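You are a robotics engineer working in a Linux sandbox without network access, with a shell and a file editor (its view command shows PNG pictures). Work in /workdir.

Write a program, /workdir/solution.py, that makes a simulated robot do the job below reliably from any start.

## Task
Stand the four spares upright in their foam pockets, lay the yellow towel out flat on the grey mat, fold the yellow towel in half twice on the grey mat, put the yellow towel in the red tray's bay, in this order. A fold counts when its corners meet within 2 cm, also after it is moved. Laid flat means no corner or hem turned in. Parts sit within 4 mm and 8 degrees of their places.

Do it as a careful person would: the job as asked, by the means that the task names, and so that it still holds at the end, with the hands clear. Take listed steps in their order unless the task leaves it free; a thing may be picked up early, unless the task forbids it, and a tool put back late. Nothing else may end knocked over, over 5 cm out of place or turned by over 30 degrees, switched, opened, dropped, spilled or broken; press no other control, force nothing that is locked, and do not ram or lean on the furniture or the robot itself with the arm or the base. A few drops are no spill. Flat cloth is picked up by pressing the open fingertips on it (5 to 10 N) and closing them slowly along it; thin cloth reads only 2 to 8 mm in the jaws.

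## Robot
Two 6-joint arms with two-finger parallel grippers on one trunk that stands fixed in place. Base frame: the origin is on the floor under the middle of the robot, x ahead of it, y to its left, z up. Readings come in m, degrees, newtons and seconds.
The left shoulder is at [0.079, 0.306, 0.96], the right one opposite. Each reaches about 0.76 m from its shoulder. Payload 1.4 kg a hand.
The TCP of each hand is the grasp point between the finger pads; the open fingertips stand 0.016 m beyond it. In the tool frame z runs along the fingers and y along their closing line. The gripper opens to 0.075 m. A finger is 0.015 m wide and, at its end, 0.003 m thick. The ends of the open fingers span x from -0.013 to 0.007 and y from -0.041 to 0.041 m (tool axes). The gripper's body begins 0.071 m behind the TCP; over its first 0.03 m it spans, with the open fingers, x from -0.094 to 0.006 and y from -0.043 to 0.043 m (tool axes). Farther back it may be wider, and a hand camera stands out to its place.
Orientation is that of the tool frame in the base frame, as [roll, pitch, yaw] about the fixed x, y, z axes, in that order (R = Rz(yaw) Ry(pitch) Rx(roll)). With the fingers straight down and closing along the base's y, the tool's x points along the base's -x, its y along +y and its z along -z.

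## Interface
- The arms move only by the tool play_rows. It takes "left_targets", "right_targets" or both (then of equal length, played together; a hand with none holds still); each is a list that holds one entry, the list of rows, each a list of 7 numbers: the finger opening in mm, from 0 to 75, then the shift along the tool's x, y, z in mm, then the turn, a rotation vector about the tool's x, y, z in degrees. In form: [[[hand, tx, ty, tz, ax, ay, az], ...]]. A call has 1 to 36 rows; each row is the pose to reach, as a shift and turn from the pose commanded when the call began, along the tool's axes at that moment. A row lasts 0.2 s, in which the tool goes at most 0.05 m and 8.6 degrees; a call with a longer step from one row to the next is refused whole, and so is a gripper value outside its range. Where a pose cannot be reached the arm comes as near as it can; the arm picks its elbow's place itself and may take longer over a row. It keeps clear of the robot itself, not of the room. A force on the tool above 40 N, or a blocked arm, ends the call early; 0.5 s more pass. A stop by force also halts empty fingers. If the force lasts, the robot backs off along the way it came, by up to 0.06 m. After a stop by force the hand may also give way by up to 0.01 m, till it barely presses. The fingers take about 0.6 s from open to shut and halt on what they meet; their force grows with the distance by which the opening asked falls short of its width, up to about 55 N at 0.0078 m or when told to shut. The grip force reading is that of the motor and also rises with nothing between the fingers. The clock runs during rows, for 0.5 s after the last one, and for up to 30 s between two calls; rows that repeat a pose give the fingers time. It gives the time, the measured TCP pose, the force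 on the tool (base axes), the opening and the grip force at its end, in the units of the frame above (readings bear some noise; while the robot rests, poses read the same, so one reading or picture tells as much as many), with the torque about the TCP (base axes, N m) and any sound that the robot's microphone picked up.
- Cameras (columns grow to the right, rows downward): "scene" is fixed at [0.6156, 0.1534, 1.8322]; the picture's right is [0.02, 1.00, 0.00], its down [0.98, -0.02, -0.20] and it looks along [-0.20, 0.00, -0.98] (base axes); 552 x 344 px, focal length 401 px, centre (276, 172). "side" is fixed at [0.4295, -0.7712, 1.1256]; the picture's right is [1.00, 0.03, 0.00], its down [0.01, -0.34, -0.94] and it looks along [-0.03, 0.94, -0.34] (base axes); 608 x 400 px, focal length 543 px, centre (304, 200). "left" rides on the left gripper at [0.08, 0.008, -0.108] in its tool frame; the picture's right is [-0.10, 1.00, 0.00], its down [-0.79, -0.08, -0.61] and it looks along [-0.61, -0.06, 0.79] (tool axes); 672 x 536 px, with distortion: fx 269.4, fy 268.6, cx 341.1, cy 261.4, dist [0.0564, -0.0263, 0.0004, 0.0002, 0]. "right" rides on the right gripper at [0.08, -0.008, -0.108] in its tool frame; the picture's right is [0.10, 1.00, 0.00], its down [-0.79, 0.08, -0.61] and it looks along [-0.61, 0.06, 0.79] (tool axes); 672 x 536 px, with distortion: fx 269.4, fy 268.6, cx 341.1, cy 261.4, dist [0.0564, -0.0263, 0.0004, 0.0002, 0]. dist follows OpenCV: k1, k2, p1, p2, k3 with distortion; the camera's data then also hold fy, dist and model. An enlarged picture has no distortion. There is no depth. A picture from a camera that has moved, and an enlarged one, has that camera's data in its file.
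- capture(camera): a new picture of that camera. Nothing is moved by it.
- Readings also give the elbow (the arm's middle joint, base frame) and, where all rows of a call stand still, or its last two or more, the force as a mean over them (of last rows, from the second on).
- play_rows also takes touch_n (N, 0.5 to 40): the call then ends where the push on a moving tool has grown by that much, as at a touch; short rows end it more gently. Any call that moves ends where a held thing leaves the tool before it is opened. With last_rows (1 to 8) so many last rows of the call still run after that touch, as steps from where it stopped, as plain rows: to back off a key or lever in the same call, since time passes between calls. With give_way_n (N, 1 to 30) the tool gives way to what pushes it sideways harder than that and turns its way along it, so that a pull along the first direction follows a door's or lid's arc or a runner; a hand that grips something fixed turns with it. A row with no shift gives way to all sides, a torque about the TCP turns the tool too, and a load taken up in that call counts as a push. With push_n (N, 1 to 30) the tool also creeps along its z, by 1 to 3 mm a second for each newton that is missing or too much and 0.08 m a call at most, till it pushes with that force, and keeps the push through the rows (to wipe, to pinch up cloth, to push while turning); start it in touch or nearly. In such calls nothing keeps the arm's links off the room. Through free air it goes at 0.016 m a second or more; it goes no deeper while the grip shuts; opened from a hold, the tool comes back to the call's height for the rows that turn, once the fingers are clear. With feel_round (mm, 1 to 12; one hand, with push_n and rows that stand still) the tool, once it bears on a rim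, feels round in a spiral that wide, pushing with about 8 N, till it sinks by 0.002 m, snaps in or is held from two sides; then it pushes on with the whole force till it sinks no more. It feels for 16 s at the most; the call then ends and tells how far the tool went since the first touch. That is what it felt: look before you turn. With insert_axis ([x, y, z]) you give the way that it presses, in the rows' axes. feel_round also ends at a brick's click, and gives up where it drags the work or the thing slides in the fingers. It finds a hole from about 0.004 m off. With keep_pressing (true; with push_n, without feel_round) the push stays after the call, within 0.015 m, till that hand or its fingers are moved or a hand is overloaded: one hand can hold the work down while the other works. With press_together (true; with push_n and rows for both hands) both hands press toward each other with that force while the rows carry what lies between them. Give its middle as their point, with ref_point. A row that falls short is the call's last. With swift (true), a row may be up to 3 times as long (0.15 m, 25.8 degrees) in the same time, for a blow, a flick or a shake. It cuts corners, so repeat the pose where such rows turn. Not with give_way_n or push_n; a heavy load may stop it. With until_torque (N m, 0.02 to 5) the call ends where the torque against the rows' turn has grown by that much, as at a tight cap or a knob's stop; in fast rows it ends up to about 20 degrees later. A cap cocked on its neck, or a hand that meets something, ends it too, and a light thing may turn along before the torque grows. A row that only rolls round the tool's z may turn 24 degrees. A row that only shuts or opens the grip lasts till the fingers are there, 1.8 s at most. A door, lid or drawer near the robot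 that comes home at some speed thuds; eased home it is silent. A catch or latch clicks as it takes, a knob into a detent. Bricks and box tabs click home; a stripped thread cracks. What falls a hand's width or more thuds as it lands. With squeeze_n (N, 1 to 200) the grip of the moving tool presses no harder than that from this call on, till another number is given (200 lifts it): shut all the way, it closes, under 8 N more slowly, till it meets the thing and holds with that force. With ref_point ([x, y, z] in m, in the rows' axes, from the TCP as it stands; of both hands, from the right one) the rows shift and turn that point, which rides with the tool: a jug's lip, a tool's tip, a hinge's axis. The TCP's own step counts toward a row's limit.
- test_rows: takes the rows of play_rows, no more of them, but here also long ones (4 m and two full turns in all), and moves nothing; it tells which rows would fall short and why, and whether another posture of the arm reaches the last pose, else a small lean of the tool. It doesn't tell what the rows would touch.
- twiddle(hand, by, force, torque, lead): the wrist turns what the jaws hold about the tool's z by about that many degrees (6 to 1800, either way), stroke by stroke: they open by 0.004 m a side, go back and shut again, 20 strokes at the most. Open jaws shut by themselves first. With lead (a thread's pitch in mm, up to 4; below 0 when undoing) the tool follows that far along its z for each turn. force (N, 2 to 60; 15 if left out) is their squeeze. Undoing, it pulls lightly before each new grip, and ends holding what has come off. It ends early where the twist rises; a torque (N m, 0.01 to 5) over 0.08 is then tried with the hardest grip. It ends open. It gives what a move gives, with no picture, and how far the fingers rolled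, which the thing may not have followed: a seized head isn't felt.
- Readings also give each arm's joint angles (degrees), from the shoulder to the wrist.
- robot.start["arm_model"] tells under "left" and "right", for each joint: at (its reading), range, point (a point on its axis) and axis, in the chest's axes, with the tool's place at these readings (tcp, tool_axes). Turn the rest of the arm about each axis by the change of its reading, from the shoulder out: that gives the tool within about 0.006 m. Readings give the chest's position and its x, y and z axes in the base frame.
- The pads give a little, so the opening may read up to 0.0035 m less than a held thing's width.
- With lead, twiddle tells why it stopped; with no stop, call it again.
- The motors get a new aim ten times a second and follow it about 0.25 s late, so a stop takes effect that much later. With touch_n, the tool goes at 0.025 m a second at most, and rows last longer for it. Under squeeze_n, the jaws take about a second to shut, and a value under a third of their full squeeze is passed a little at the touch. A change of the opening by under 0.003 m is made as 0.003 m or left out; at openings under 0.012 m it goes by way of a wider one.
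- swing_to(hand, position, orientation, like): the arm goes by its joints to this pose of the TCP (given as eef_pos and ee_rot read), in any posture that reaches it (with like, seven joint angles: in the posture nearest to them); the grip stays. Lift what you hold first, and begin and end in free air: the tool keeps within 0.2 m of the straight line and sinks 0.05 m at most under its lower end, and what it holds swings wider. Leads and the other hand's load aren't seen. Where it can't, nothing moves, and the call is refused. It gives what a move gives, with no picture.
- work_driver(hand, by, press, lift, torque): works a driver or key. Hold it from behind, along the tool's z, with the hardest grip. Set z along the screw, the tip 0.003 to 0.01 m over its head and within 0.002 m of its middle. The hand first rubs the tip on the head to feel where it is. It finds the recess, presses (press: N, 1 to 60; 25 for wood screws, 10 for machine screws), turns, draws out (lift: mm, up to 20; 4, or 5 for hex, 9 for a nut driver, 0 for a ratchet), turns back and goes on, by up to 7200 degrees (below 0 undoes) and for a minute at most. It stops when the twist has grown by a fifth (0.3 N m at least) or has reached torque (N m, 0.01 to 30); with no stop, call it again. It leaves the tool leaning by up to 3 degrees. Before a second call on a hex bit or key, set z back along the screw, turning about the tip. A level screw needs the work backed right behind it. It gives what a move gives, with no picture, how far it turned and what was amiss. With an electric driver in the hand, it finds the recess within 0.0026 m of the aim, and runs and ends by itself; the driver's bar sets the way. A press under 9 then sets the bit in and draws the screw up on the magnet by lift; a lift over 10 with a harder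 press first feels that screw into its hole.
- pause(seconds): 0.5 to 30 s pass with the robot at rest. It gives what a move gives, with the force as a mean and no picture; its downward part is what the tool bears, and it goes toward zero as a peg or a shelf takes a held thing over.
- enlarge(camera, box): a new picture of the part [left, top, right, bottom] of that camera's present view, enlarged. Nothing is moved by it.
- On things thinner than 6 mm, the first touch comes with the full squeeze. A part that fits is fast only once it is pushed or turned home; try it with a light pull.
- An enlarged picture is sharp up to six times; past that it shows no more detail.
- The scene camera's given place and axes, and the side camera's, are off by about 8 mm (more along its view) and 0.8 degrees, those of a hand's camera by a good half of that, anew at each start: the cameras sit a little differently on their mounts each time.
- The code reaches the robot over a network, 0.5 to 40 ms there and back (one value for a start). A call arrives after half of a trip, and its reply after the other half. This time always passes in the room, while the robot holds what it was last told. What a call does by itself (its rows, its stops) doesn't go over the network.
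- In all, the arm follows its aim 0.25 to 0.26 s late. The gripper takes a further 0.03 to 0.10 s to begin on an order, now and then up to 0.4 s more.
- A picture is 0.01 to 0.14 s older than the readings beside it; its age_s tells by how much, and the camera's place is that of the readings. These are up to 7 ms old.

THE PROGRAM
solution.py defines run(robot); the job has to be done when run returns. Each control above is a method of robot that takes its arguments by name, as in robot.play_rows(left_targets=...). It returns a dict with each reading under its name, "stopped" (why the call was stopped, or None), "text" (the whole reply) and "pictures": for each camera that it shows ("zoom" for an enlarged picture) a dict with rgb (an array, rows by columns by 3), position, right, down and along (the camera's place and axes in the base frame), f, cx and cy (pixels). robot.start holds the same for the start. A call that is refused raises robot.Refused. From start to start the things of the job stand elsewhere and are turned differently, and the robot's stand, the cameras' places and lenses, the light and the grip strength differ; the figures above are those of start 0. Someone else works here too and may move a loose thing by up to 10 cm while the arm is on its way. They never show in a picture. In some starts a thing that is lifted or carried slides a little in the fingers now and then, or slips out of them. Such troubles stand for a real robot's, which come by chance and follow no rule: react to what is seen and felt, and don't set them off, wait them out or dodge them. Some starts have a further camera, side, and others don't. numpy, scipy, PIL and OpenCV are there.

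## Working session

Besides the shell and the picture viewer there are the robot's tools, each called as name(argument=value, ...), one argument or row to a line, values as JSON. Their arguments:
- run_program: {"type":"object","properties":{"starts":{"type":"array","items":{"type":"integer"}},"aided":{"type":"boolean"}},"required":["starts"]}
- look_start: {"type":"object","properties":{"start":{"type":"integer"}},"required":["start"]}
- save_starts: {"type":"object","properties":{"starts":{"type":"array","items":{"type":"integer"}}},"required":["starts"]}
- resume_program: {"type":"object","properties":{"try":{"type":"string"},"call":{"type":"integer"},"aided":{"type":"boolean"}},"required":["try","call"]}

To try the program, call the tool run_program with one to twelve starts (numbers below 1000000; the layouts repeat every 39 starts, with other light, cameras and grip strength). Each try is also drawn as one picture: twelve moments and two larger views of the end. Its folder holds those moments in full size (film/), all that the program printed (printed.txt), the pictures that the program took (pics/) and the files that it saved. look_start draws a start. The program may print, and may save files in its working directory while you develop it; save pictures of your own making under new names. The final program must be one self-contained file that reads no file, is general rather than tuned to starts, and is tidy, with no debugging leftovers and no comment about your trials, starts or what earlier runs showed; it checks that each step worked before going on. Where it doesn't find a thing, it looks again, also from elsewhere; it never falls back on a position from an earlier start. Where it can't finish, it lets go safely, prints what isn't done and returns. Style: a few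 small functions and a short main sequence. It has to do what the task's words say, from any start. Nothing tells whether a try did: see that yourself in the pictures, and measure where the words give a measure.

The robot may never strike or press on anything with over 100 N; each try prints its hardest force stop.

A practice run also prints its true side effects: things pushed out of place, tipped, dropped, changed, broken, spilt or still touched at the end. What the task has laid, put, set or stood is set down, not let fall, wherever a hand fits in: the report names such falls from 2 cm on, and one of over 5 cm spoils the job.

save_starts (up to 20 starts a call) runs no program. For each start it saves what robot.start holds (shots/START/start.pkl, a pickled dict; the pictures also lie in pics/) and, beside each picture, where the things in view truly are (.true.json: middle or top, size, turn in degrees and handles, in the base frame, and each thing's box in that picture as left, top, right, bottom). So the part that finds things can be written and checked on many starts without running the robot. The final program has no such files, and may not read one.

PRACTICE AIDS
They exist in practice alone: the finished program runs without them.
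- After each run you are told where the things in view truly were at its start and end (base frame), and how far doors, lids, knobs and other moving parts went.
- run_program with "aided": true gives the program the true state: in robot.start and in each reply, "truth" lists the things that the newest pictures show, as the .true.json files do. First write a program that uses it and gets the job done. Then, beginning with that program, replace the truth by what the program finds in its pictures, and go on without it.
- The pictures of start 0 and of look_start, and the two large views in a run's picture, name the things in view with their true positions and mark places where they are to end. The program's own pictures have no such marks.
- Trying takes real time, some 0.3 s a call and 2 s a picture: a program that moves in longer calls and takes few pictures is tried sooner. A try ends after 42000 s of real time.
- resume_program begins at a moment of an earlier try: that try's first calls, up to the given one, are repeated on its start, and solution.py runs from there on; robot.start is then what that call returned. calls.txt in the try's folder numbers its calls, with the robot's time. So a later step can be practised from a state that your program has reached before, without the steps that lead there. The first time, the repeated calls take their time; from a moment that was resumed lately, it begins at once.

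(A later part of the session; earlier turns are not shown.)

```bash
cd /workdir; cat src/c_arm.py src/d_room.py
```

```text
# ---------------------------------------------------------------- arms

JOINTS = [0, 1, 3, 4, 5, 6]
BACKLASH = np.radians([0.22, 0.0, 0.0, 0.2, 0.0, 0.47])
SLACK = np.radians([0.3, 1.25, 0.95, 0.8, 0.5, 0.5]) + BACKLASH  # how far a joint trails its command
STIFFNESS = np.array([80.0, 80.0, 80.0, 10.0, 10.0, 10.0])       # N m per radian


class Chain:
    """The kinematics of one arm, up to the middle between its fingertips."""

    def __init__(self, start, hand, error=np.zeros(12)):
        model, chest = start["arm_model"][hand], np.array(start["chest position"])
        points, axes = np.array(model["point"])[JOINTS] + chest, np.array(model["axis"])[JOINTS]
        tool = Rotation.from_matrix(np.transpose(model["tool_axes"])).as_matrix()
        self.home = np.radians(model["at"])[JOINTS] - error[:6]
        self.range = np.radians(model["range"])[JOINTS].T
        self.easy = self.range + np.radians([[4, 4, 30, 4, 4, 4], [-4] * 6])
        self.tip = shifted((model["tcp"] + chest + FINGERTIP * tool[:, 2], tool), error[6:], points[0])
        self.points = np.array([shifted((p, tool), error[6:], points[0])[0] for p in points])
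        self.axes = np.array([turn(error[9:]) @ unit(a) for a in axes])

    def pose(self, q):
        """The fingertip pose at these joint angles, and its Jacobian."""
        R, t, points, axes = np.eye(3), np.zeros(3), [], []
        for point, axis, angle in zip(self.points, self.axes, q - self.home):
            points.append(R @ point + t)
            axes.append(R @ axis)
            R = R @ turn(axis * angle)
            t = points[-1] - R @ point
        p = R @ self.tip[0] + t
        return (p, R @ self.tip[1]), np.c_[np.cross(axes, p - points), axes].T

    def solve(self, goal, q=None, limits=None):
        """Joint angles that reach the goal's position and, as nearly as the arm can, its orientation."""
        low, high = self.easy if limits is None else limits
        q = np.clip(self.guess(goal) if q is None else q, low, high)
        for weights in np.repeat([[1.0, 0.02], [1.0, 0.007]], 3, axis=1):
            for _ in range(30):
                (p, R), J = self.pose(q)
                error, J = weights * np.r_[goal[0] - p, angle_of(goal[1] @ R.T)], J * weights[:, None]
                for _ in range(4):
                    step = np.linalg.solve(J.T @ J + 0.005 * weights[3] ** 2 * np.eye(6), J.T @ error)
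                    blocked = ((q <= low) & (step < -1e-9)) | ((q >= high) & (step > 1e-9))
                    if not blocked.any():
                        break
                    J[:, blocked] = 0
                q = np.clip(q + step * min(1, 0.3 / (np.abs(step).max() + 1e-9)), low, high)
                if np.abs(step).max() < 3e-4:
                    break
        return q

    def guess(self, goal):
        q = np.radians([0.0, 45, 80, 50, 90, 0])
        q[0] = bearing(goal[0] - self.points[0]) * self.axes[0, 2]
        (_, R), J = self.pose(q)
        q[5] = angle_of(goal[1] @ R.T) @ J[3:, 5]
        return q


class Arm:
    """One arm: its readings, what it was last told, and what its camera has shown of its errors."""

    def __init__(self, start, hand):
        self.start, self.hand = start, hand
        self.stated = self.true = Chain(start, hand)
        self.base = self.stated.points[0]
        # Errors of the six joints, of the base's pose and of the camera's mount.
        self.error = np.zeros(18)
        self.doubt = spread([0.015] + [0.035] * 5, [0.015, 0.015, 0.004], [0.004, 0.004, 0.012],
                            [0.005] * 3, [0.006] * 3)
        self.play, self.strain, self.sag = np.zeros(6), np.zeros(6), np.radians([0, 0, -0.2, 0, 0, 0])
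        self.read(start)
        self.command, self.aim, self.q_seen = self.reading, self.pose, self.q
        self.opening, self.grey, self.adrift = 0.075, None, False

    def read(self, reply):
        R = Rotation.from_euler("xyz", reply[self.hand + "_ee_rot"], degrees=True).as_matrix()
        self.reading = reply[self.hand + "_eef_pos"] + FINGERTIP * R[:, 2], R
        self.angles = [float(angle) for angle in reply[self.hand + "_joint angles"]]
        self.q = self.stated.solve(self.reading, np.radians(self.angles)[JOINTS], self.stated.range) - self.play
        self.pose = self.true.pose(self.q)[0]
        self.width, self.squeeze = reply[self.hand + "_grip_width"], reply[self.hand + "_gripper_force"]
        self.force = np.array(reply[self.hand + "_force"])

    def nearest(self, goal):
        """The pose that the arm would take for this goal."""
        return self.true.pose(self.true.solve(goal))[0]

    def reaches(self, goal, slant=0.02):
        p, R = self.nearest(goal)
        return norm(p - goal[0]) < 0.002 and norm(angle_of(R @ goal[1].T)) < slant

    def commands(self, path, forces):
        """Poses to command so that the soft joints follow the path and press with these forces."""
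        lag = self.stated.solve(self.command, self.q, self.stated.range) - self.q - self.strain - self.sag
        lag = np.clip(lag, -1.6 * SLACK, 1.6 * SLACK)
        low, high, poses = np.minimum(-SLACK, lag), np.maximum(SLACK, lag), []
        for before, q, force in zip([self.q] + path, path, forces):
            lag = np.clip(lag + 12 * (q - before), low, high)
            self.strain = self.true.pose(q)[1][:3].T @ force / STIFFNESS
            told = np.clip(q + lag + self.strain + self.sag, *(self.stated.range + [[0.01], [-0.01]]))
            poses.append(self.stated.pose(told)[0])
        self.lag, self.play = lag, BACKLASH * np.clip(lag / SLACK, -1, 1)
        return poses

    def row(self, pose, opening):
        (p0, R0), (p, R) = self.command, pose
        shift = R0.T @ (p - p0 - FINGERTIP * (R - R0)[:, 2])
        return np.r_[opening * 1000, shift * 1000, np.degrees(angle_of(R0.T @ R))].tolist()

    def camera(self, picture):
        """The camera's believed pose, and how it depends on the errors."""
        (eye, axes), (p, R) = View.stated_pose(picture), self.reading
        mount = R.T @ (eye - p), R.T @ axes
        mount = shifted(mount, self.error[12:], mount[0])
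        (p, R), J = self.true.pose(self.q)
        eye = p + R @ mount[0]
        slopes = np.c_[lever(eye - p) @ J, lever(eye - self.base), np.kron(np.eye(2), R)]
        return (eye, R @ mount[1]), slopes

    def finger_offset(self, pictures):
        """How far from their stated place, in tool axes, the pictures show the ends of the open fingers."""
        view, (p, R) = View(pictures[-1]), self.reading
        light = cv2.GaussianBlur(np.float32([picture["rgb"] for picture in pictures]).max((0, 3)), (0, 0), 0.5)
        ends = np.array([p + R @ [0.007, side * (self.width / 2 + 0.0015), 0] for side in (-1, 1)])
        patch, found = np.stack(np.meshgrid(np.arange(-30, 30, 0.25), np.arange(-26, 36, 0.25)), -1), []
        for pixel in view.project(ends):
            values = view.sample(light, pixel + patch)
            blobs = ndimage.label(values < np.percentile(values, [4, 50]).mean())[0]
            rows, columns = np.nonzero(blobs == np.bincount(blobs[-1], blobs[-1] > 0).argmax())
            found.append(pixel + [patch[0, columns[rows < rows.min() + 6], 0].mean(), patch[rows.min(), 0, 1]])
        a, b = view.rays(found)
        depths = np.linalg.lstsq(np.c_[-a, b], ends[1] - ends[0], rcond=None)[0]
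        return R.T @ (view.pose[0] + np.c_[a, b] @ depths / 2 - ends.mean(0))

    def learn_fingers(self, offset):
        slopes = np.c_[np.zeros((3, 12)), -lever(np.array([-0.075, 0, 0.124]))[:3]]
        left_over = spread([0.0006] * 3)
        self.learn(slopes, slopes @ self.doubt @ slopes.T + left_over, offset - slopes @ self.error, left_over)

    def learn(self, slopes, prior, change, left_over):
        """Kalman update from a fit that began with this prior and ended at change with left_over doubt."""
        gain = self.doubt @ slopes.T @ np.linalg.inv(prior)
        self.error = self.error + gain @ change
        self.doubt = self.doubt - gain @ (prior - left_over) @ gain.T
        self.true = Chain(self.start, self.hand, self.error[:12])
        self.pose = self.true.pose(self.q)[0]


def lever(arm):
    """How a small shift and turn about a pivot move a point at this distance from it."""
    return np.block([[np.eye(3), np.cross(np.eye(3), arm).T], [np.zeros((3, 3)), np.eye(3)]])


def between(a, b, share):
    return a[0] + (b[0] - a[0]) * share, a[1] @ turn(angle_of(a[1].T @ b[1]) * share)


def around(base, a, b, share):
    """A point on the way from a to b, which is straight except where it would pass close to the base."""
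    p = a + (b - a) * share
    out, least = at_height(p - base, 0), min(0.22, norm((a - base)[:2]), norm((b - base)[:2]))
    return p + unit(out) * max(0.0, least - norm(out))


def rows_needed(a, b):
    return max(norm(b[0] - a[0]) / 0.046, norm(angle_of(a[1].T @ b[1])) / 0.146)


class Rig:
    """The robot: moves both arms in the frame of the bench, and takes located pictures."""

    def __init__(self, robot):
        self.robot = robot
        self.arm = {hand: Arm(robot.start, hand) for hand in HANDS}
        self.scene = robot.start["pictures"]["scene"]
        self.bench, self.terrain, self.spares = None, None, make_spares()

    def call(self, control, **arguments):
        reply = getattr(self.robot, control)(**arguments)
        if "left_eef_pos" in reply:
            for arm in self.arm.values():
                arm.read(reply)
        self.last = reply  #dbg
        if "t" in reply: self.t = reply["t"]  #dbg
        if "truth" in reply: self.truth = {**getattr(self, "truth", {}), **{t["name"]: t for t in reply["truth"]}}  #dbg
        return reply

    def play(self, paths, openings=None, forces=None, **options):
        """Follows joint paths of equal length; returns why that was stopped, if it was."""
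        count = len(next(iter(paths.values())))
        plans, rows = {}, {hand: [] for hand in paths}
        for hand, path in paths.items():
            arm = self.arm[hand]
            push = np.broadcast_to((forces or {}).get(hand, 0.0), (count, 3))
            plans[hand] = [arm.command] + arm.commands(path, push)
            arm.aim = arm.true.pose(path[-1])[0]
        for i in range(count):
            parts = int(max(rows_needed(*plan[i:i + 2]) for plan in plans.values())) + 1
            for hand, plan in plans.items():
                opening = openings[hand][i] if openings else self.arm[hand].opening
                rows[hand] += [(between(*plan[i:i + 2], (k + 1) / parts), opening) for k in range(parts)]
        while rows[hand]:
            turned = [max(norm(self.arm[h].row(*rows[h][k])[4:]) for h in rows) for k in range(len(rows[hand]))]
            length = min(36, np.argmax(np.r_[turned, 180] > 165))
            batch, rows = {h: r[:length] for h, r in rows.items()}, {h: r[length:] for h, r in rows.items()}
            targets = {hand + "_targets": [[self.arm[hand].row(*r) for r in batch[hand]]] for hand in batch}
            reply = self.call("play_rows", **targets, **options)
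            for hand in batch:
                arm = self.arm[hand]
                arm.command, arm.opening = batch[hand][-1]
                if reply["stopped"]:
                    arm.command, arm.strain = arm.reading, np.zeros(6)
                elif any(key.startswith(hand + " hand out of reach") for key in reply):
                    arm.command, arm.strain = arm.stated.pose(arm.q + arm.lag + arm.sag)[0], np.zeros(6)
                    note("SHORT", hand, [v for k, v in reply.items() if "out of reach" in k])  #dbg
            if reply["stopped"]:
                note("STOP", reply["stopped"][:110])  #dbg
                break
        for hand in paths: a = self.arm[hand]; note(f"   t={reply['t']} {hand} p={a.pose[0]} e={np.round((a.pose[0] - a.aim[0]) * 1000, 1)} r={np.degrees(angle_of(a.pose[1] @ a.aim[1].T)).round(1)} tilt={np.degrees(np.arccos(-a.pose[1][2, 2])):.0f} F={a.force} w={a.width} g={a.squeeze} dq={np.degrees(a.q - paths[hand][-1]).round(1)}")  #dbg
        return reply["stopped"]

    def move(self, ways, step=0.04, swing=False, opening=None, **options):
        """Takes each hand through its poses: along straight lines, or round its base with swing."""
        ways = {hand: way if isinstance(way, list) else [way] for hand, way in ways.items()}
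        paths = {hand: [self.arm[hand].q] for hand in ways}
        legs = list(zip(*ways.values()))
        for goals in legs:
            ends = {}
            for hand, goal in zip(ways, goals):
                chain = self.arm[hand].true
                ends[hand] = [(q, chain.pose(q)[0]) for q in (paths[hand][-1], chain.solve(goal))]
            length = max(max(norm(b[0] - a[0]) / step, np.abs(q1 - q0).max() / 0.14)
                         for (q0, a), (q1, b) in ends.values())
            shares = np.linspace(0, 1, int(length) + 2)[1:]
            if goals is legs[-1] and length * step > 0.012:
                shares = np.r_[shares[:-1], 1 - shares[0] * np.array([0.4, 0.12, 0])]
            for hand, ((q0, a), (q1, b)) in ends.items():
                chain = self.arm[hand].true
                for share in shares:
                    q, p = q0 + (q1 - q0) * share, a[0] + (b[0] - a[0]) * share
                    if swing:
                        p = around(self.arm[hand].base, a[0], b[0], share)
                    paths[hand].append(chain.solve((p, chain.pose(q)[0][1]), q, chain.range))
        for hand in ways if opening is not None else ():
            self.arm[hand].opening = opening
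        return self.play({hand: path[1:] for hand, path in paths.items()}, **options)

    def travel(self, goals, height=TRAVEL, **options):
        """Goes up to a safe height, across, and down to the goals."""
        ways = {}
        for hand, (p, R) in goals.items():
            here, turned = self.arm[hand].pose
            ways[hand] = [(at_height(here, max(here[2], height)), turned), (at_height(p, max(p[2], height)), R), (p, R)]
        legs = [k for k in range(3) if k == 1 or any(
            norm(way[k][0] - (way[1][0] if k else self.arm[hand].pose[0])) > 0.005 for hand, way in ways.items())]
        return self.move({hand: [way[k] for k in legs] for hand, way in ways.items()}, 0.045, swing=True, **options)

    def settle(self, goals, tolerance=0.0015, tries=2):
        """Repeats the move until the hands have got there."""
        for _ in range(tries):
            off = {hand: goal for hand, goal in goals.items() if norm(self.arm[hand].pose[0] - goal[0]) > tolerance}
            if not off:
                return
            self.move(off)

    def lift(self, hands, height, **options):
        return self.move({h: (self.arm[h].pose[0] + height * Z, self.arm[h].aim[1]) for h in hands}, **options)

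    def feel_in(self, hand):
        """Feels round for the hole on whose rim a held thing rests, and pushes the thing down into it."""
        arm = self.arm[hand]
        self.call("play_rows", **{hand + "_targets": [[[0.0] * 7] * 2]}, push_n=FEEL[0], feel_round=FEEL[1],
                  insert_axis=(-arm.pose[1][2]).tolist())
        arm.command, arm.strain, arm.adrift = arm.reading, np.zeros(6), True

    def withdraw(self, hand, height):
        """Lifts a hand clear and, if its command is no longer known, gives it a new one."""
        arm = self.arm[hand]
        self.lift([hand], height, step=0.02)
        if arm.adrift:
            p, R = arm.command = raised(arm.reading, 0.01)
            self.call("swing_to", hand=hand, position=(p - FINGERTIP * R[:, 2]).tolist(), like=arm.angles,
                      orientation=Rotation.from_matrix(R).as_euler("xyz", degrees=True).tolist())
            arm.adrift = False

    def grip(self, hands, opening, **options):
        targets = {hand + "_targets": [[[opening * 1000] + [0.0] * 6]] for hand in hands}
        reply = self.call("play_rows", **targets, **options)
        for hand in hands:
            arm = self.arm[hand]
            arm.opening = opening
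            if reply["stopped"]:
                arm.command, arm.strain = arm.reading, np.zeros(6)
        note("   grip", reply["t"], [(self.arm[h].width, self.arm[h].squeeze) for h in hands], reply["stopped"])  #dbg

    def park(self, hands=HANDS):
        """Swings the hands aside, out of the scene camera's view of the bench."""
        ways = {}
        for hand in hands:
            out = heading({"left": 1.33, "right": -0.26}[hand])
            goal = at_height(self.arm[hand].base + 0.22 * out, 0.98)
            if norm(self.arm[hand].pose[0] - goal) > 0.02:
                ways[hand] = goal, hand_down(np.cross(Z, out))
        if ways:
            self.travel(ways)

    def look(self, hand):
        """A picture from a hand, located on the bench by its edges; this also corrects the arm's model."""
        arm = self.arm[hand]
        picture = self.call("capture", camera=hand)["pictures"][hand]
        drift = min(1.0, np.abs(arm.q - arm.q_seen).max() / 0.5)
        arm.doubt, arm.q_seen = arm.doubt + drift * spread([0.004] * 6, [0.001] * 3, [0] * 9), arm.q
        pose, slopes = arm.camera(picture)
        prior = slopes @ arm.doubt @ slopes.T + spread([0.0005] * 3, [0.002] * 3)
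        view, edges = View(picture, pose), self.bench.edges(pose[0])
        arm.grey = view.classify(view.find_grey(self.bench.mat.centre, 0.42) if arm.grey is None else arm.grey).grey
        reaches = (48, 32, 20, 12, 6, 3) if np.trace(prior[3:, 3:]) > 0.03 ** 2 else (16, 10, 6, 3)
        change, left_over, agreeing = fit_edges(view, lambda x: (shifted(pose, x, pose[0]), edges), prior, reaches)
        before = arm.pose  #dbg
        if len(agreeing) >= 20:
            arm.learn(slopes, prior, change, left_over)
            view.pose = shifted(pose, change, pose[0])
        note("   look", hand, len(agreeing), "d", ((arm.pose[0] - before[0]) * 1000).round(1), np.degrees(change[3:]).round(1), "sd", (np.sqrt(np.diag(left_over))[:3] * 1000).round(1))  #dbg
        self.keep(picture, view, hand)  #dbg
        return view

    def get_bearings(self):
        """Finds the bench, and from above it where each hand and its fingertips truly are."""
        self.park()
        self.bench = Bench(self.call("capture", camera="scene")["pictures"]["scene"])
        pictures = {hand: [] for hand in HANDS}
        for ahead, aside, up, twist in ((-0.1, 0.16, 0.2, 0.3), (-0.05, 0.15, 0.13, -0.3), (-0.08, 0.15, 0.11, 0.1)):
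            middle = self.bench.mat.centre + [ahead, -0.03, up]
            self.move({h: (middle + SIDE[h] * aside * Y, hand_down(heading(np.pi / 2 - SIDE[h] * twist)))
                       for h in HANDS}, 0.045, swing=True, opening=0.075)
            for hand in HANDS:
                pictures[hand].append(self.look(hand).picture)
        for hand, arm in self.arm.items():
            arm.learn_fingers(arm.finger_offset(pictures[hand]))
            note("FINGERS", hand, (arm.finger_offset(pictures[hand]) * 1000).round(1))  #dbg

    def enlarge(self, camera, view, centre, radius):
        """An enlarged picture of what a camera, located by this view, sees around a point."""
        pixels = view.project(centre + radius * np.r_[view.pose[1].T[:2], -view.pose[1].T[:2]])
        box = np.clip([pixels.min(0), pixels.max(0)], 0, view.limit + 1).round().astype(int)
        if (box[1] - box[0]).min() < 10:
            raise Trouble("a place is out of the camera's view")
        picture = self.call("enlarge", camera=camera, box=box.ravel().tolist())["pictures"]["zoom"]
        pose = view.pose[0], view.pose[1] @ View.stated_pose(view.picture)[1].T @ View.stated_pose(picture)[1]
        closer = View(picture, pose).classify(self.bench.grey if camera == "scene" else view.grey)
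        self.keep(picture, closer, "zoom" if camera == "scene" else "near")  #dbg
        return closer

    def overview(self, centre, radius):
        return self.enlarge("scene", View(self.scene, self.bench.eye), centre, radius)

    def keep(self, picture, view, tag):  #dbg
        self.kept = getattr(self, "kept", 0) + 1  #dbg
        pickle.dump(dict(picture=picture, pose=view.pose, grey=view.grey, spares={s.name: s.pose for s in self.spares}, bench=dict(eye=self.bench.eye, **{n: (r.centre, r.yaw, r.size) for n, r in vars(self.bench).items() if isinstance(r, Rect)}), t=self.t, truth=getattr(self, "truth", None), arms={h: dict(pose=a.pose, reading=a.reading, width=a.width, error=a.error) for h, a in self.arm.items()}), open(f"v{self.kept:03d}_{tag}.pkl", "wb"))  #dbg
        note("   view", self.kept, tag)  #dbg


# ---------------------------------------------------------------- room for the hands

@functools.cache
def hand_points(opening):
    """Points on the outside of a hand, in tool axes from the middle between its fingertips."""
    points = [[0.087 + a, b, -0.133 + c] for a, b, c in 0.017 * np.r_[np.eye(3), -np.eye(3)]]
    points += [[x, 0, -0.135] for x in (0.02, 0.045)]
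    for up in (0.0, 0.008, 0.016, 0.026, 0.04, 0.056, 0.071):
        back, thick = np.interp(up, [0, 0.04, 0.058, 0.071], [0.009, 0.04, 0.06, 0.094]), 0.003 + 0.54 * up
        for x in np.linspace(0.007, -back, 2 + int(back / 0.012)):
            points += [[x, side * (opening / 2 + t), -up] for side in (-1, 1) for t in (0, thick / 2, thick)]
    points += [[x, y, -0.08] for x in (-0.094, -0.044, 0.006) for y in (-0.043, 0, 0.043)]
    points += [[-0.044 + 0.035 * a, 0.035 * b, -up] for a, b, _ in map(heading, range(6)) for up in (0.13, 0.19)]
    return np.array(points)


class Terrain:
    """A map of the heights on the bench."""

    STEP, MIDDLE, SIZE = 0.002, np.array([0.5, 0.1, TABLE]), (1.0, 1.6)

    def __init__(self, bench, spares):
        self.grid = level_grid(self.MIDDLE, self.SIZE, self.STEP)
        self.table = Rect(bench.mat.point(TABLE_SHIFT, 0), bench.mat.yaw, TABLE_SIZE)
        self.tops = np.full(self.grid.shape[:2], TABLE, np.float32)
        for rect in (bench.board, bench.tray, bench.foam, bench.bay, Rect(DECK_TOP * Z, 0, DECK_SIZE)):
            self.cover(rect.corners(), rect.centre[2])
        for spare in spares:
            self.cover(bench.foam.point(0, spare.pocket) + section(spare.size + 0.005) @ bench.foam.axes.T, POCKET_FLOOR)

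    def cells(self, points):
        cells = np.rint((np.asarray(points)[..., :2] - self.grid[0, 0, :2]) / self.STEP).astype(np.int32)
        return np.clip(cells, 0, np.subtract(self.tops.shape, 1), dtype=np.int32)

    def cover(self, points, top):
        cv2.fillConvexPoly(self.tops, cv2.convexHull(self.cells(points)[:, ::-1].copy()), float(top))

    def heap_up(self, view, colour, height):
        """Adds the heaps of cloth of this colour that a view shows."""
        mask = (view.classes_at(view.project(self.grid + 0.015 * Z)) & colour > 0).astype(np.uint8)
        mask = cv2.morphologyEx(mask, cv2.MORPH_CLOSE, np.ones((5, 5)))
        depth = cv2.distanceTransform(cv2.morphologyEx(mask, cv2.MORPH_OPEN, np.ones((13, 13))), cv2.DIST_L2, 3)
        self.tops = np.maximum(self.tops, TABLE + np.minimum(height, np.sqrt(depth * self.STEP * 2.2 * height)))

    def including(self, spares):
        terrain = copy.copy(self)
        terrain.tops = self.tops.copy()
        for points in (placed(spare.pose, spare.hull) for spare in spares if spare.pose):
            terrain.cover(points, points[:, 2].max())
        return terrain

    def at(self, points):
        cells = self.cells(points)
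        return self.tops[cells[..., 0], cells[..., 1]]

    def gaps(self, points, margin=0.0):
        """How high points are above the highest ground within a margin."""
        shifts = margin * np.array([X, Y, -X, -Y]) if margin else [0.0]
        return points[..., 2] - np.max([self.at(points + shift) for shift in shifts], 0)
```

```bash
cd /workdir; cat src/e_spare_sight.py src/f_spare_plans.py
```

```text
# ---------------------------------------------------------------- finding the spares

POCKET_PLAY = 0.00175
HONEY, PRINTED = YELLOW | AMBER, UNSEEN << 1
POSTURES = ((0, 0), (0.26, 1), (0.4, 1), (np.pi / 2, 0), (np.pi / 2, 1), (np.pi, 0))  # lean, and whether it may vary


def section(size):
    """32 points anticlockwise round a circle or, if the size's sides differ, a rectangle."""
    ring = np.array([heading(k * np.pi / 16) for k in range(32)])
    return ring / (1 if size[0] == size[1] else np.abs(ring).max(1, keepdims=True)) * [size[0], size[1], 0] / 2


def edge_rows(starts, ends, inner, outer):
    return np.c_[(starts + ends) / 2, ends - starts, inner, outer]


def moved_edges(edges, pose):
    return np.c_[placed(pose, edges[:, :3]), edges[:, 3:6] @ pose[1].T, edges[:, 6:]]


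def fit_pose(view, edges, pose, prior, reaches):
    """The pose near this one at which edge samples, given in its frame, fit the view; and the share that agrees.

    The reaches tell how far, in metres, each round of the fit looks for the edges."""
    def model(x):
        return view.pose, moved_edges(edges, shifted(pose, x, pose[0]))

    sight = (pose[0] - view.pose[0]) @ pose[1]
    change, _, agreeing = fit_edges(view, model, prior, np.int32(np.multiply(reaches, view.focal[0] / norm(sight)) + 2))
    lengths = np.linalg.norm(np.cross(edges[:, 3:6], sight), axis=1)
    return shifted(pose, change, pose[0]), lengths[agreeing].sum() / lengths.sum()


def fit_foam(view, spares, pose, prior):
    """The foam's pose as the rims of its pockets show it, where no spare hides them."""
    for spare in spares:
        if spare.pose:
            hidden = cv2.convexHull(np.int32(view.project(placed(spare.pose, 1.04 * spare.hull))))
            cv2.fillConvexPoly(view.classes, hidden, UNSEEN)
    rims = np.vstack([edge_rows(s.rim, np.roll(s.rim, -1, 0), [DULL] * 32, [DULL] * 32) for s in spares])
    return fit_pose(view, rims, pose, prior, np.sqrt(prior[0, 0]) * np.array([1.6, 1, 0.5, 0.25, 0.15]))


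class Spare:
    """A spare: its shape as a mesh of coloured faces, the place of its pocket, and where it was last seen.

    Its surfaces run from the middle of its foot to that of its top, each to a share of its width and height."""

    def __init__(self, name, size, pocket, marks, surfaces, squeeze, crest=0.0, reversible=False):
        self.name, self.size, self.pocket, self.marks = name, np.array(size), pocket, marks
        self.squeeze, self.reversible, self.round, self.pose = squeeze, reversible, size[0] == size[1], None
        profile, colours = [np.zeros(2)], []
        for width, height, colour in surfaces:
            count = int(norm((profile[-1] - (width, height)) * [size[1] / 2, size[2]]) / 0.005) + 1
            profile += list(np.linspace(profile[-1], (width, height), count + 1)[1:])
            colours += [[colour] * 32] * count
        mesh = np.array([section(size) * width + (height - 0.5) * size[2] * Z for width, height in profile])
        self.quads = np.array([mesh[:-1], np.roll(mesh[:-1], -1, 1), np.roll(mesh[1:], -1, 1), mesh[1:]])
        self.middles = self.quads.mean(0)
        self.normals = np.cross(self.quads[2] - self.quads[0], self.quads[3] - self.quads[1]) / 2
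        self.sure = np.array(colours)
        self.maybe = np.select([self.sure & PRINTED > 0, self.sure == HONEY], [ANY, HONEY | WOOD], self.sure)
        self.sure &= ANY
        self.vivid = self.sure[0, 0] & ~DULL
        self.hull = np.vstack([section(size)[::2] + up * Z for up in np.linspace(-0.5, 0.5, 4) * size[2]])
        self.hull = np.vstack([self.hull, (size[2] / 2 + crest) * Z])
        self.rim = section(self.size + POCKET_PLAY) + pocket * Y

    def seat(self, foam):
        """The spare's pose in its pocket, from the pose of the foam's top."""
        return compose(foam, (np.array([0, self.pocket, POCKET_FLOOR - FOAM_TOP + self.size[2] / 2]), np.eye(3)))

    def is_seated(self, foam):
        if self.pose is None:
            return False
        off, R = compose(inverse(self.seat((foam.centre, foam.axes))), self.pose)
        return norm(off[:2]) < 0.004 and off[2] < 0.007 and tilt(R[:, 2]) < 0.12 and (self.round or abs(R[0, 1]) < 0.12)

    def match(self, view, centres, turns):
        """For each pose, the area of the faces that show in their colours less that of those that don't."""
        middles, normals = (v.reshape(-1, 3)[::3] for v in (self.middles, self.normals))
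        sure, maybe = self.sure.ravel()[::3], self.maybe.ravel()[::3]
        sight = (view.pose[0] - centres)[:, None] @ turns - middles
        area = ((sight * normals).sum(2) / np.linalg.norm(sight, axis=2)).clip(0)
        classes = view.classes_at(view.project(centres[:, None] + middles @ turns.transpose(0, 2, 1)))
        return (area * (1 * (classes & sure > 0) - (classes & (maybe | UNSEEN) == 0))).sum(1), area @ (sure > 0)

    def likeness(self, view, pose):
        gain, area = self.match(view, pose[0][None], pose[1][None])
        return gain[0] / area[0]

    def search(self, view, seed, ground, lean, free):
        """The pose with this lean, resting on the ground near the seed, that best matches the view's colours."""
        random = np.random.default_rng(0)
        spins, azimuths = random.integers(0, 4, 240) * np.pi / 2, random.uniform(0, 2 * np.pi, 240)
        turns = Rotation.from_euler("zxz", np.c_[spins, np.full(240, lean), azimuths]).as_matrix()
        centres = seed + random.normal(0, 0.008, (240, 3))
        for scatter in (1.2, 0.8, 0.5, 0.3, 0.2, 0):
            centres[:, 2] -= ground.gaps(centres[:, None] + 0.9 * self.hull @ turns.transpose(0, 2, 1)).min(1) - 0.002
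            best = np.tile(np.argsort(-self.match(view, centres, turns)[0])[:10], 12)
            nudges = random.normal(0, scatter, (120, 6)) * (np.arange(120) >= 10)[:, None]
            centres = centres[best] + 0.003 * nudges[:, :3]
            turns = Rotation.from_rotvec([0.1 * free, 0.1 * free, 0.2] * nudges[:, 3:]).as_matrix() @ turns[best]
        return centres[0], turns[0]

    def edges(self, eye):
        """Samples of the outline, the borders between colours and the top's rim, for an eye in the spare's frame."""
        facing, rows = ((eye - self.middles) * self.normals).sum(2) > 0, []
        top = self.normals[..., 2] > 0.9 * np.linalg.norm(self.normals, axis=2)
        for k, shift in enumerate(((1, 0), (0, -1), (-1, 0), (0, 1))):
            starts, ends = self.quads[k], self.quads[(k + 1) % 4]
            open_to, sure, maybe, rim = (np.roll(v, shift, (0, 1)) for v in (facing, self.sure, self.maybe, top))
            border = (sure > 0) & (sure & self.sure == 0) | rim & ~top & (k == 2)
            outer = np.where(open_to, maybe, ANY & ~self.sure & ~self.vivid)
            shown = facing & (self.sure > 0) & (starts != ends).any(2) & (~open_to | border) & (outer > 0)
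            rows.append(edge_rows(starts[shown], ends[shown], self.maybe[shown], outer[shown]))
        return np.vstack(rows)

    def fit(self, view, pose, wobble):
        """The pose near this one at which the spare's edges fit a close view, and a score for it."""
        for reaches in ((0.005, 0.004), (0.003, 0.002), (0.001, 0.0006, 0.0006)):
            edges, prior = self.edges(placed(inverse(pose), view.pose[0])), spread(0.003, 0.003, 0.002, wobble)
            pose, support = fit_pose(view, edges, pose, prior, reaches)
        return pose, support + self.likeness(view, pose)

    def find(self, view, ground, near, top):
        """Looks for the spare near a point, expecting its top in that direction; tells whether it is there."""
        fits = []
        for lean, free in POSTURES:
            centre, found = self.search(view, near, ground, lean, free)
            for R in [found] + [found * [1, -1, -1]] * (lean == np.pi / 2):
                if R[:, 2] @ top > 0 or not self.reversible:
                    pose, score = self.fit(view, (centre, R), [0.015 + 0.1 * free] * 2 + [0.1])
                    change = norm(pose[1][:, 2] - top)
                    fits.append((score - 0.05 * free - 0.02 * change - min(0.1, 0.3 * change), pose))
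        score, pose = max(fits, key=lambda fit: fit[0])
        note("   find", self.name, pose[0], round(np.degrees(tilt(pose[1][:, 2]))), [(round(np.degrees(tilt(f[1][1][:, 2]))), round(float(f[0]), 2)) for f in fits])  #dbg
        self.pose = pose if score > 0.85 else None
        return self.pose is not None

    def sightings(self, view, ground, others):
        """Places on the table, away from the others, where a wide view may show the spare."""
        grid = level_grid(ground.table.centre + 0.03 * Z, ground.table.size, 0.003)
        masks = [(view.classes_at(view.project(grid)) & mark > 0).astype(np.float32) for mark in self.marks]
        peaks = np.max([cv2.GaussianBlur(m, (0, 0), 3.5) - 2 * cv2.GaussianBlur(m, (0, 0), 12) for m in masks], 0)
        for _ in range(6):
            for point in others:
                peaks[np.linalg.norm((grid - point)[..., :2], axis=2) < 0.028] = -1
            others = [grid.reshape(-1, 3)[peaks.argmax()]]
            poses = [self.search(view, others[0], ground, lean, 0) for lean in (0, np.pi / 2)]
            likeness, centre = max((self.likeness(view, pose), list(pose[0])) for pose in poses)
            if likeness > 0.3:
                yield np.array(centre)


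def make_spares():
    box = [(1, 0, GREEN), (1, 1, GREEN), (0.9, 1, GREEN), (0, 1, GREEN | PRINTED)]
    jar = [(1, 0, HONEY), (1, 0.705, HONEY), (1.005, 1, WHITE), (0.8, 1, WHITE), (0, 1, WHITE | PRINTED)]
    reel = [(1, 0, BLUE), (1, 0.06, BLUE), (1, 0.8, PRINTED), (1, 0.94, ANY & ~BLUE), (1, 1, BLUE), (0, 1, BLUE)]
    capacitor = [(1.02, 0, WHITE), (1.02, 0.98, WHITE), (0.91, 1.01, WHITE), (0, 1.01, DARK)]
    return [Spare("crimp box", (0.052, 0.028, 0.032), -0.028, [GREEN], box, 20),
            Spare("flux jar", (0.042, 0.042, 0.0333), 0.030, [WHITE, WHITE | AMBER], jar, 30),
            Spare("solder reel", (0.036, 0.036, 0.034), 0.084, [BLUE], reel, 30, reversible=True),
            Spare("capacitor", (0.030, 0.030, 0.050), -0.082, [WHITE, WHITE | DARK], capacitor, 30, crest=0.006)]


# ---------------------------------------------------------------- planning a spare's move

YAWS = np.array([turn(Z * k * np.pi / 12) for k in range(24)])


def awkwardness(arm, points, turns):
    """How hard poses are for an arm, by their reach, their lean and the roll of the wrist."""
    out = (points - arm.base) * [1, 1, 0]
    reach = np.linalg.norm(out, axis=-1, keepdims=True)
    lean = np.clip(3.7 * (reach - 0.45), 0, 0.8)
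    slant = np.linalg.norm(turns[..., 2] - np.sin(lean) * out / reach + np.cos(lean) * Z, axis=-1)
    roll = 1 + (turns[..., 0] * out / reach).sum(-1)
    return slant + 0.15 * roll ** 2 + 4 * (np.abs(reach[..., 0] - 0.36) - 0.1).clip(0)


def grasps(spare):
    """Poses of the fingertips in the spare's frame that come from above, each with the width that it holds."""
    up = spare.pose[1][2]
    for closing in YAWS @ heading(bearing(np.cross(up, Z))) if spare.round else (X, Y, -X, -Y):
        for pitch in np.arange(-16, 16) * np.pi / 16:
            R = hand_down(closing, pitch)
            if abs(closing @ up) < 0.35 and R[:, 2] @ up < -0.55:
                depth = spare.size[2] - 0.027 if abs(pitch) < 0.3 else 0.011
                middle = np.clip(-3 * R[2, 2], -1, 1) * (spare.size[2] / 2 - depth) * Z
                yield (middle + R @ [0.002, 0, 0.008], R), norm(spare.size * closing)


def spots(rig, spare, ground, hand, handy):
    """Clear level places on the mat and in the bay, with their prices; handy ones are in the right hand's reach."""
    grid = level_grid(rig.bench.mat.centre - 0.1 * Y, (0.39, 0.72), 0.015).reshape(-1, 3)
    tops = ground.at(grid[:, None] + np.vstack([section((size, size)) for size in (0.03, 0.06, 0.09)]))
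    grid[:, 2] = tops.min(1)
    reach, passing = (np.linalg.norm((grid - rig.arm[h].base)[:, :2], axis=1) for h in (hand, "right"))
    prices = (np.linalg.norm(grid - spare.pose[0], axis=1) + 4 * (np.abs(reach - 0.36) - 0.06).clip(0)
              + 4 * (0.28 - grid[:, 0]).clip(0) + (passing > 0.47) * (99 if handy else 0.5) + 99 * (passing < 0.22)
              + 99 * (np.ptp(tops, axis=1) > 0.001) + 99 * (grid[:, 2] > BAY_FLOOR + 0.001))
    for _ in range(8):
        best = prices.argmin()
        if prices[best] < 99:
            yield grid[best], prices[best]
        prices[np.linalg.norm(grid - grid[best], axis=1) < 0.04] = 99


class Move:
    """A way for a hand to take a spare, and to put it in its "pocket", "stand" it or "lay" it somewhere else."""

    def __init__(self, rig, spare, hand, aim):
        self.rig, self.spare, self.hand, self.aim, self.arm = rig, spare, hand, aim, rig.arm[hand]
        self.ground = rig.terrain.including([other for other in rig.spares if other is not spare])
        self.grasp = self.target = self.width = self.opening = None

    def room(self, pose, opening, margin):
        return self.ground.gaps(placed(pose, hand_points(round(opening, 3))), margin).min()

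    def holds(self, steady):
        """The best ways to take the spare; with steady, near to how the hand is turned now."""
        ways = []
        for grasp, width in grasps(self.spare):
            pose = compose(self.spare.pose, grasp)
            price = awkwardness(self.arm, *pose) + abs(pose[1][2, 1]) + steady * norm(pose[1] - self.arm.pose[1]) / 2
            if price < 3 and (self.aim != "pocket" or grasp[1][2, 2] < -0.97):
                for play, margin, extra in ((0.02, 0.008, 0), (0.014, 0.004, 0.25), (0.008, 0.002, 0.6)):
                    if self.room(pose, width + play, margin) > 0.001:
                        ways.append((price + extra, grasp, width, width + play))
                        break
        ways.sort(key=lambda way: way[0])
        return [way for way in ways[:60] if self.arm.reaches(compose(self.spare.pose, way[1]))]

    def targets(self, grasp, places):
        """Poses in which the spare, held like this, could be set down, with their prices."""
        rest = np.eye(3)
        if self.aim == "lay":
            rest = aligned(-at_height(grasp[1][:, 2], 0), Z)
        turns = self.rig.bench.foam.axes @ YAWS[::12 if self.aim == "pocket" and not self.spare.round else 1] @ rest
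        for place, price in places:
            centre = place - (self.spare.hull @ rest[2]).min() * Z
            prices = price + awkwardness(self.arm, centre + turns @ grasp[0], turns @ grasp[1])
            prices += 2 * turns[:, :, 2] @ unit(at_height(centre - self.arm.base, 0))
            yield from ((p, (centre, R)) for p, R in zip(prices, turns))

    def choose(self, holds):
        """Settles on the easiest of these holds together with a target; tells whether there is one."""
        places = [(at_height(self.rig.bench.foam.point(0, self.spare.pocket), POCKET_FLOOR), 0)]
        if self.aim != "pocket" and holds:
            places = list(spots(self.rig, self.spare, self.ground, self.hand, self.spare.pose[1][2, 2] > 0.8))
        ways = [(hold[0] + price, target, hold) for hold in holds for price, target in self.targets(hold[1], places)]
        tries = 0
        for _, target, (_, grasp, width, opening) in sorted(ways, key=lambda way: way[0])[:4000]:
            pose = compose(target, grasp)
            if tries < 120 and self.room(pose, width + 0.008, 0.002 if self.aim == "pocket" else 0.01) > 0.001:
                tries += 1
                if self.arm.reaches(pose):
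                    self.grasp, self.target, self.width, self.opening = grasp, target, width, opening
                    note("plan", self.spare.name, self.hand, self.aim, f"price {_:.2f} tries {tries} pick tilt {np.degrees(tilt(-compose(self.spare.pose, grasp)[1][:, 2])):.0f} place tilt {np.degrees(tilt(-pose[1][:, 2])):.0f} open {opening - width:.3f}", target[0])  #dbg
                    return True
        return False

    def route(self):
        """Poses that carry the spare low over the bench, round what stands high, to just above its target."""
        chain, start, end = self.arm.true, self.arm.pose[0], raised(compose(self.target, self.grasp), 0.03)
        shares = np.linspace(0, 1, int(norm(end[0] - start) / 0.04) + 3)[1:]
        turns = [chain.pose(self.arm.q + share * (chain.solve(end) - self.arm.q))[0][1] for share in shares]
        body = np.vstack([hand_points(round(self.width, 3)), placed(inverse(self.grasp), self.spare.hull)])
        routes = []
        for bend in np.linspace(-0.6, 0.6, 13):
            line = at_height(end[0] - start, 0)
            points = start + np.outer(shares, end[0] - start) + np.outer(np.sin(np.pi * shares), np.cross(line, Z) * bend)
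            lifts = (0.015 - self.ground.gaps(points[:, None] + body @ np.transpose(turns, (0, 2, 1)), 0.015).min(1)).clip(0)
            points[:, 2] += ndimage.maximum_filter1d(lifts, 3)
            risk = (np.abs(np.linalg.norm((points - self.arm.base)[:, :2], axis=1) - 0.38) - 0.14).clip(0)
            risk += (self.ground.table.outside(points) + 0.05).clip(0)
            routes.append((points[:, 2].mean() + 2 * risk.mean() + 0.02 * abs(bend), list(zip(points, turns))))
        route = min(routes, key=lambda pair: pair[0])[1]
        return [(at_height(start, max(start[2], route[0][0][2])), self.arm.pose[1])] + route


def plan_move(rig, spare, near=None):
    """The move that takes the spare furthest on its way to its pocket, if there is one; near is a hand above it."""
    hands = sorted(HANDS, key=lambda hand: norm(rig.arm[hand].base - spare.pose[0]))
    aims = ("stand",) if spare.pose[1][2, 2] > 0.8 else ("stand", "lay")
    for aim, hand in [("pocket", "right")] + [(aim, hand) for aim in aims for hand in hands]:
        move = Move(rig, spare, hand, aim)
        if move.choose(move.holds(steady=hand == near)):
            return move
    raise Trouble(f"the {spare.name} cannot be taken where it lies")
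```

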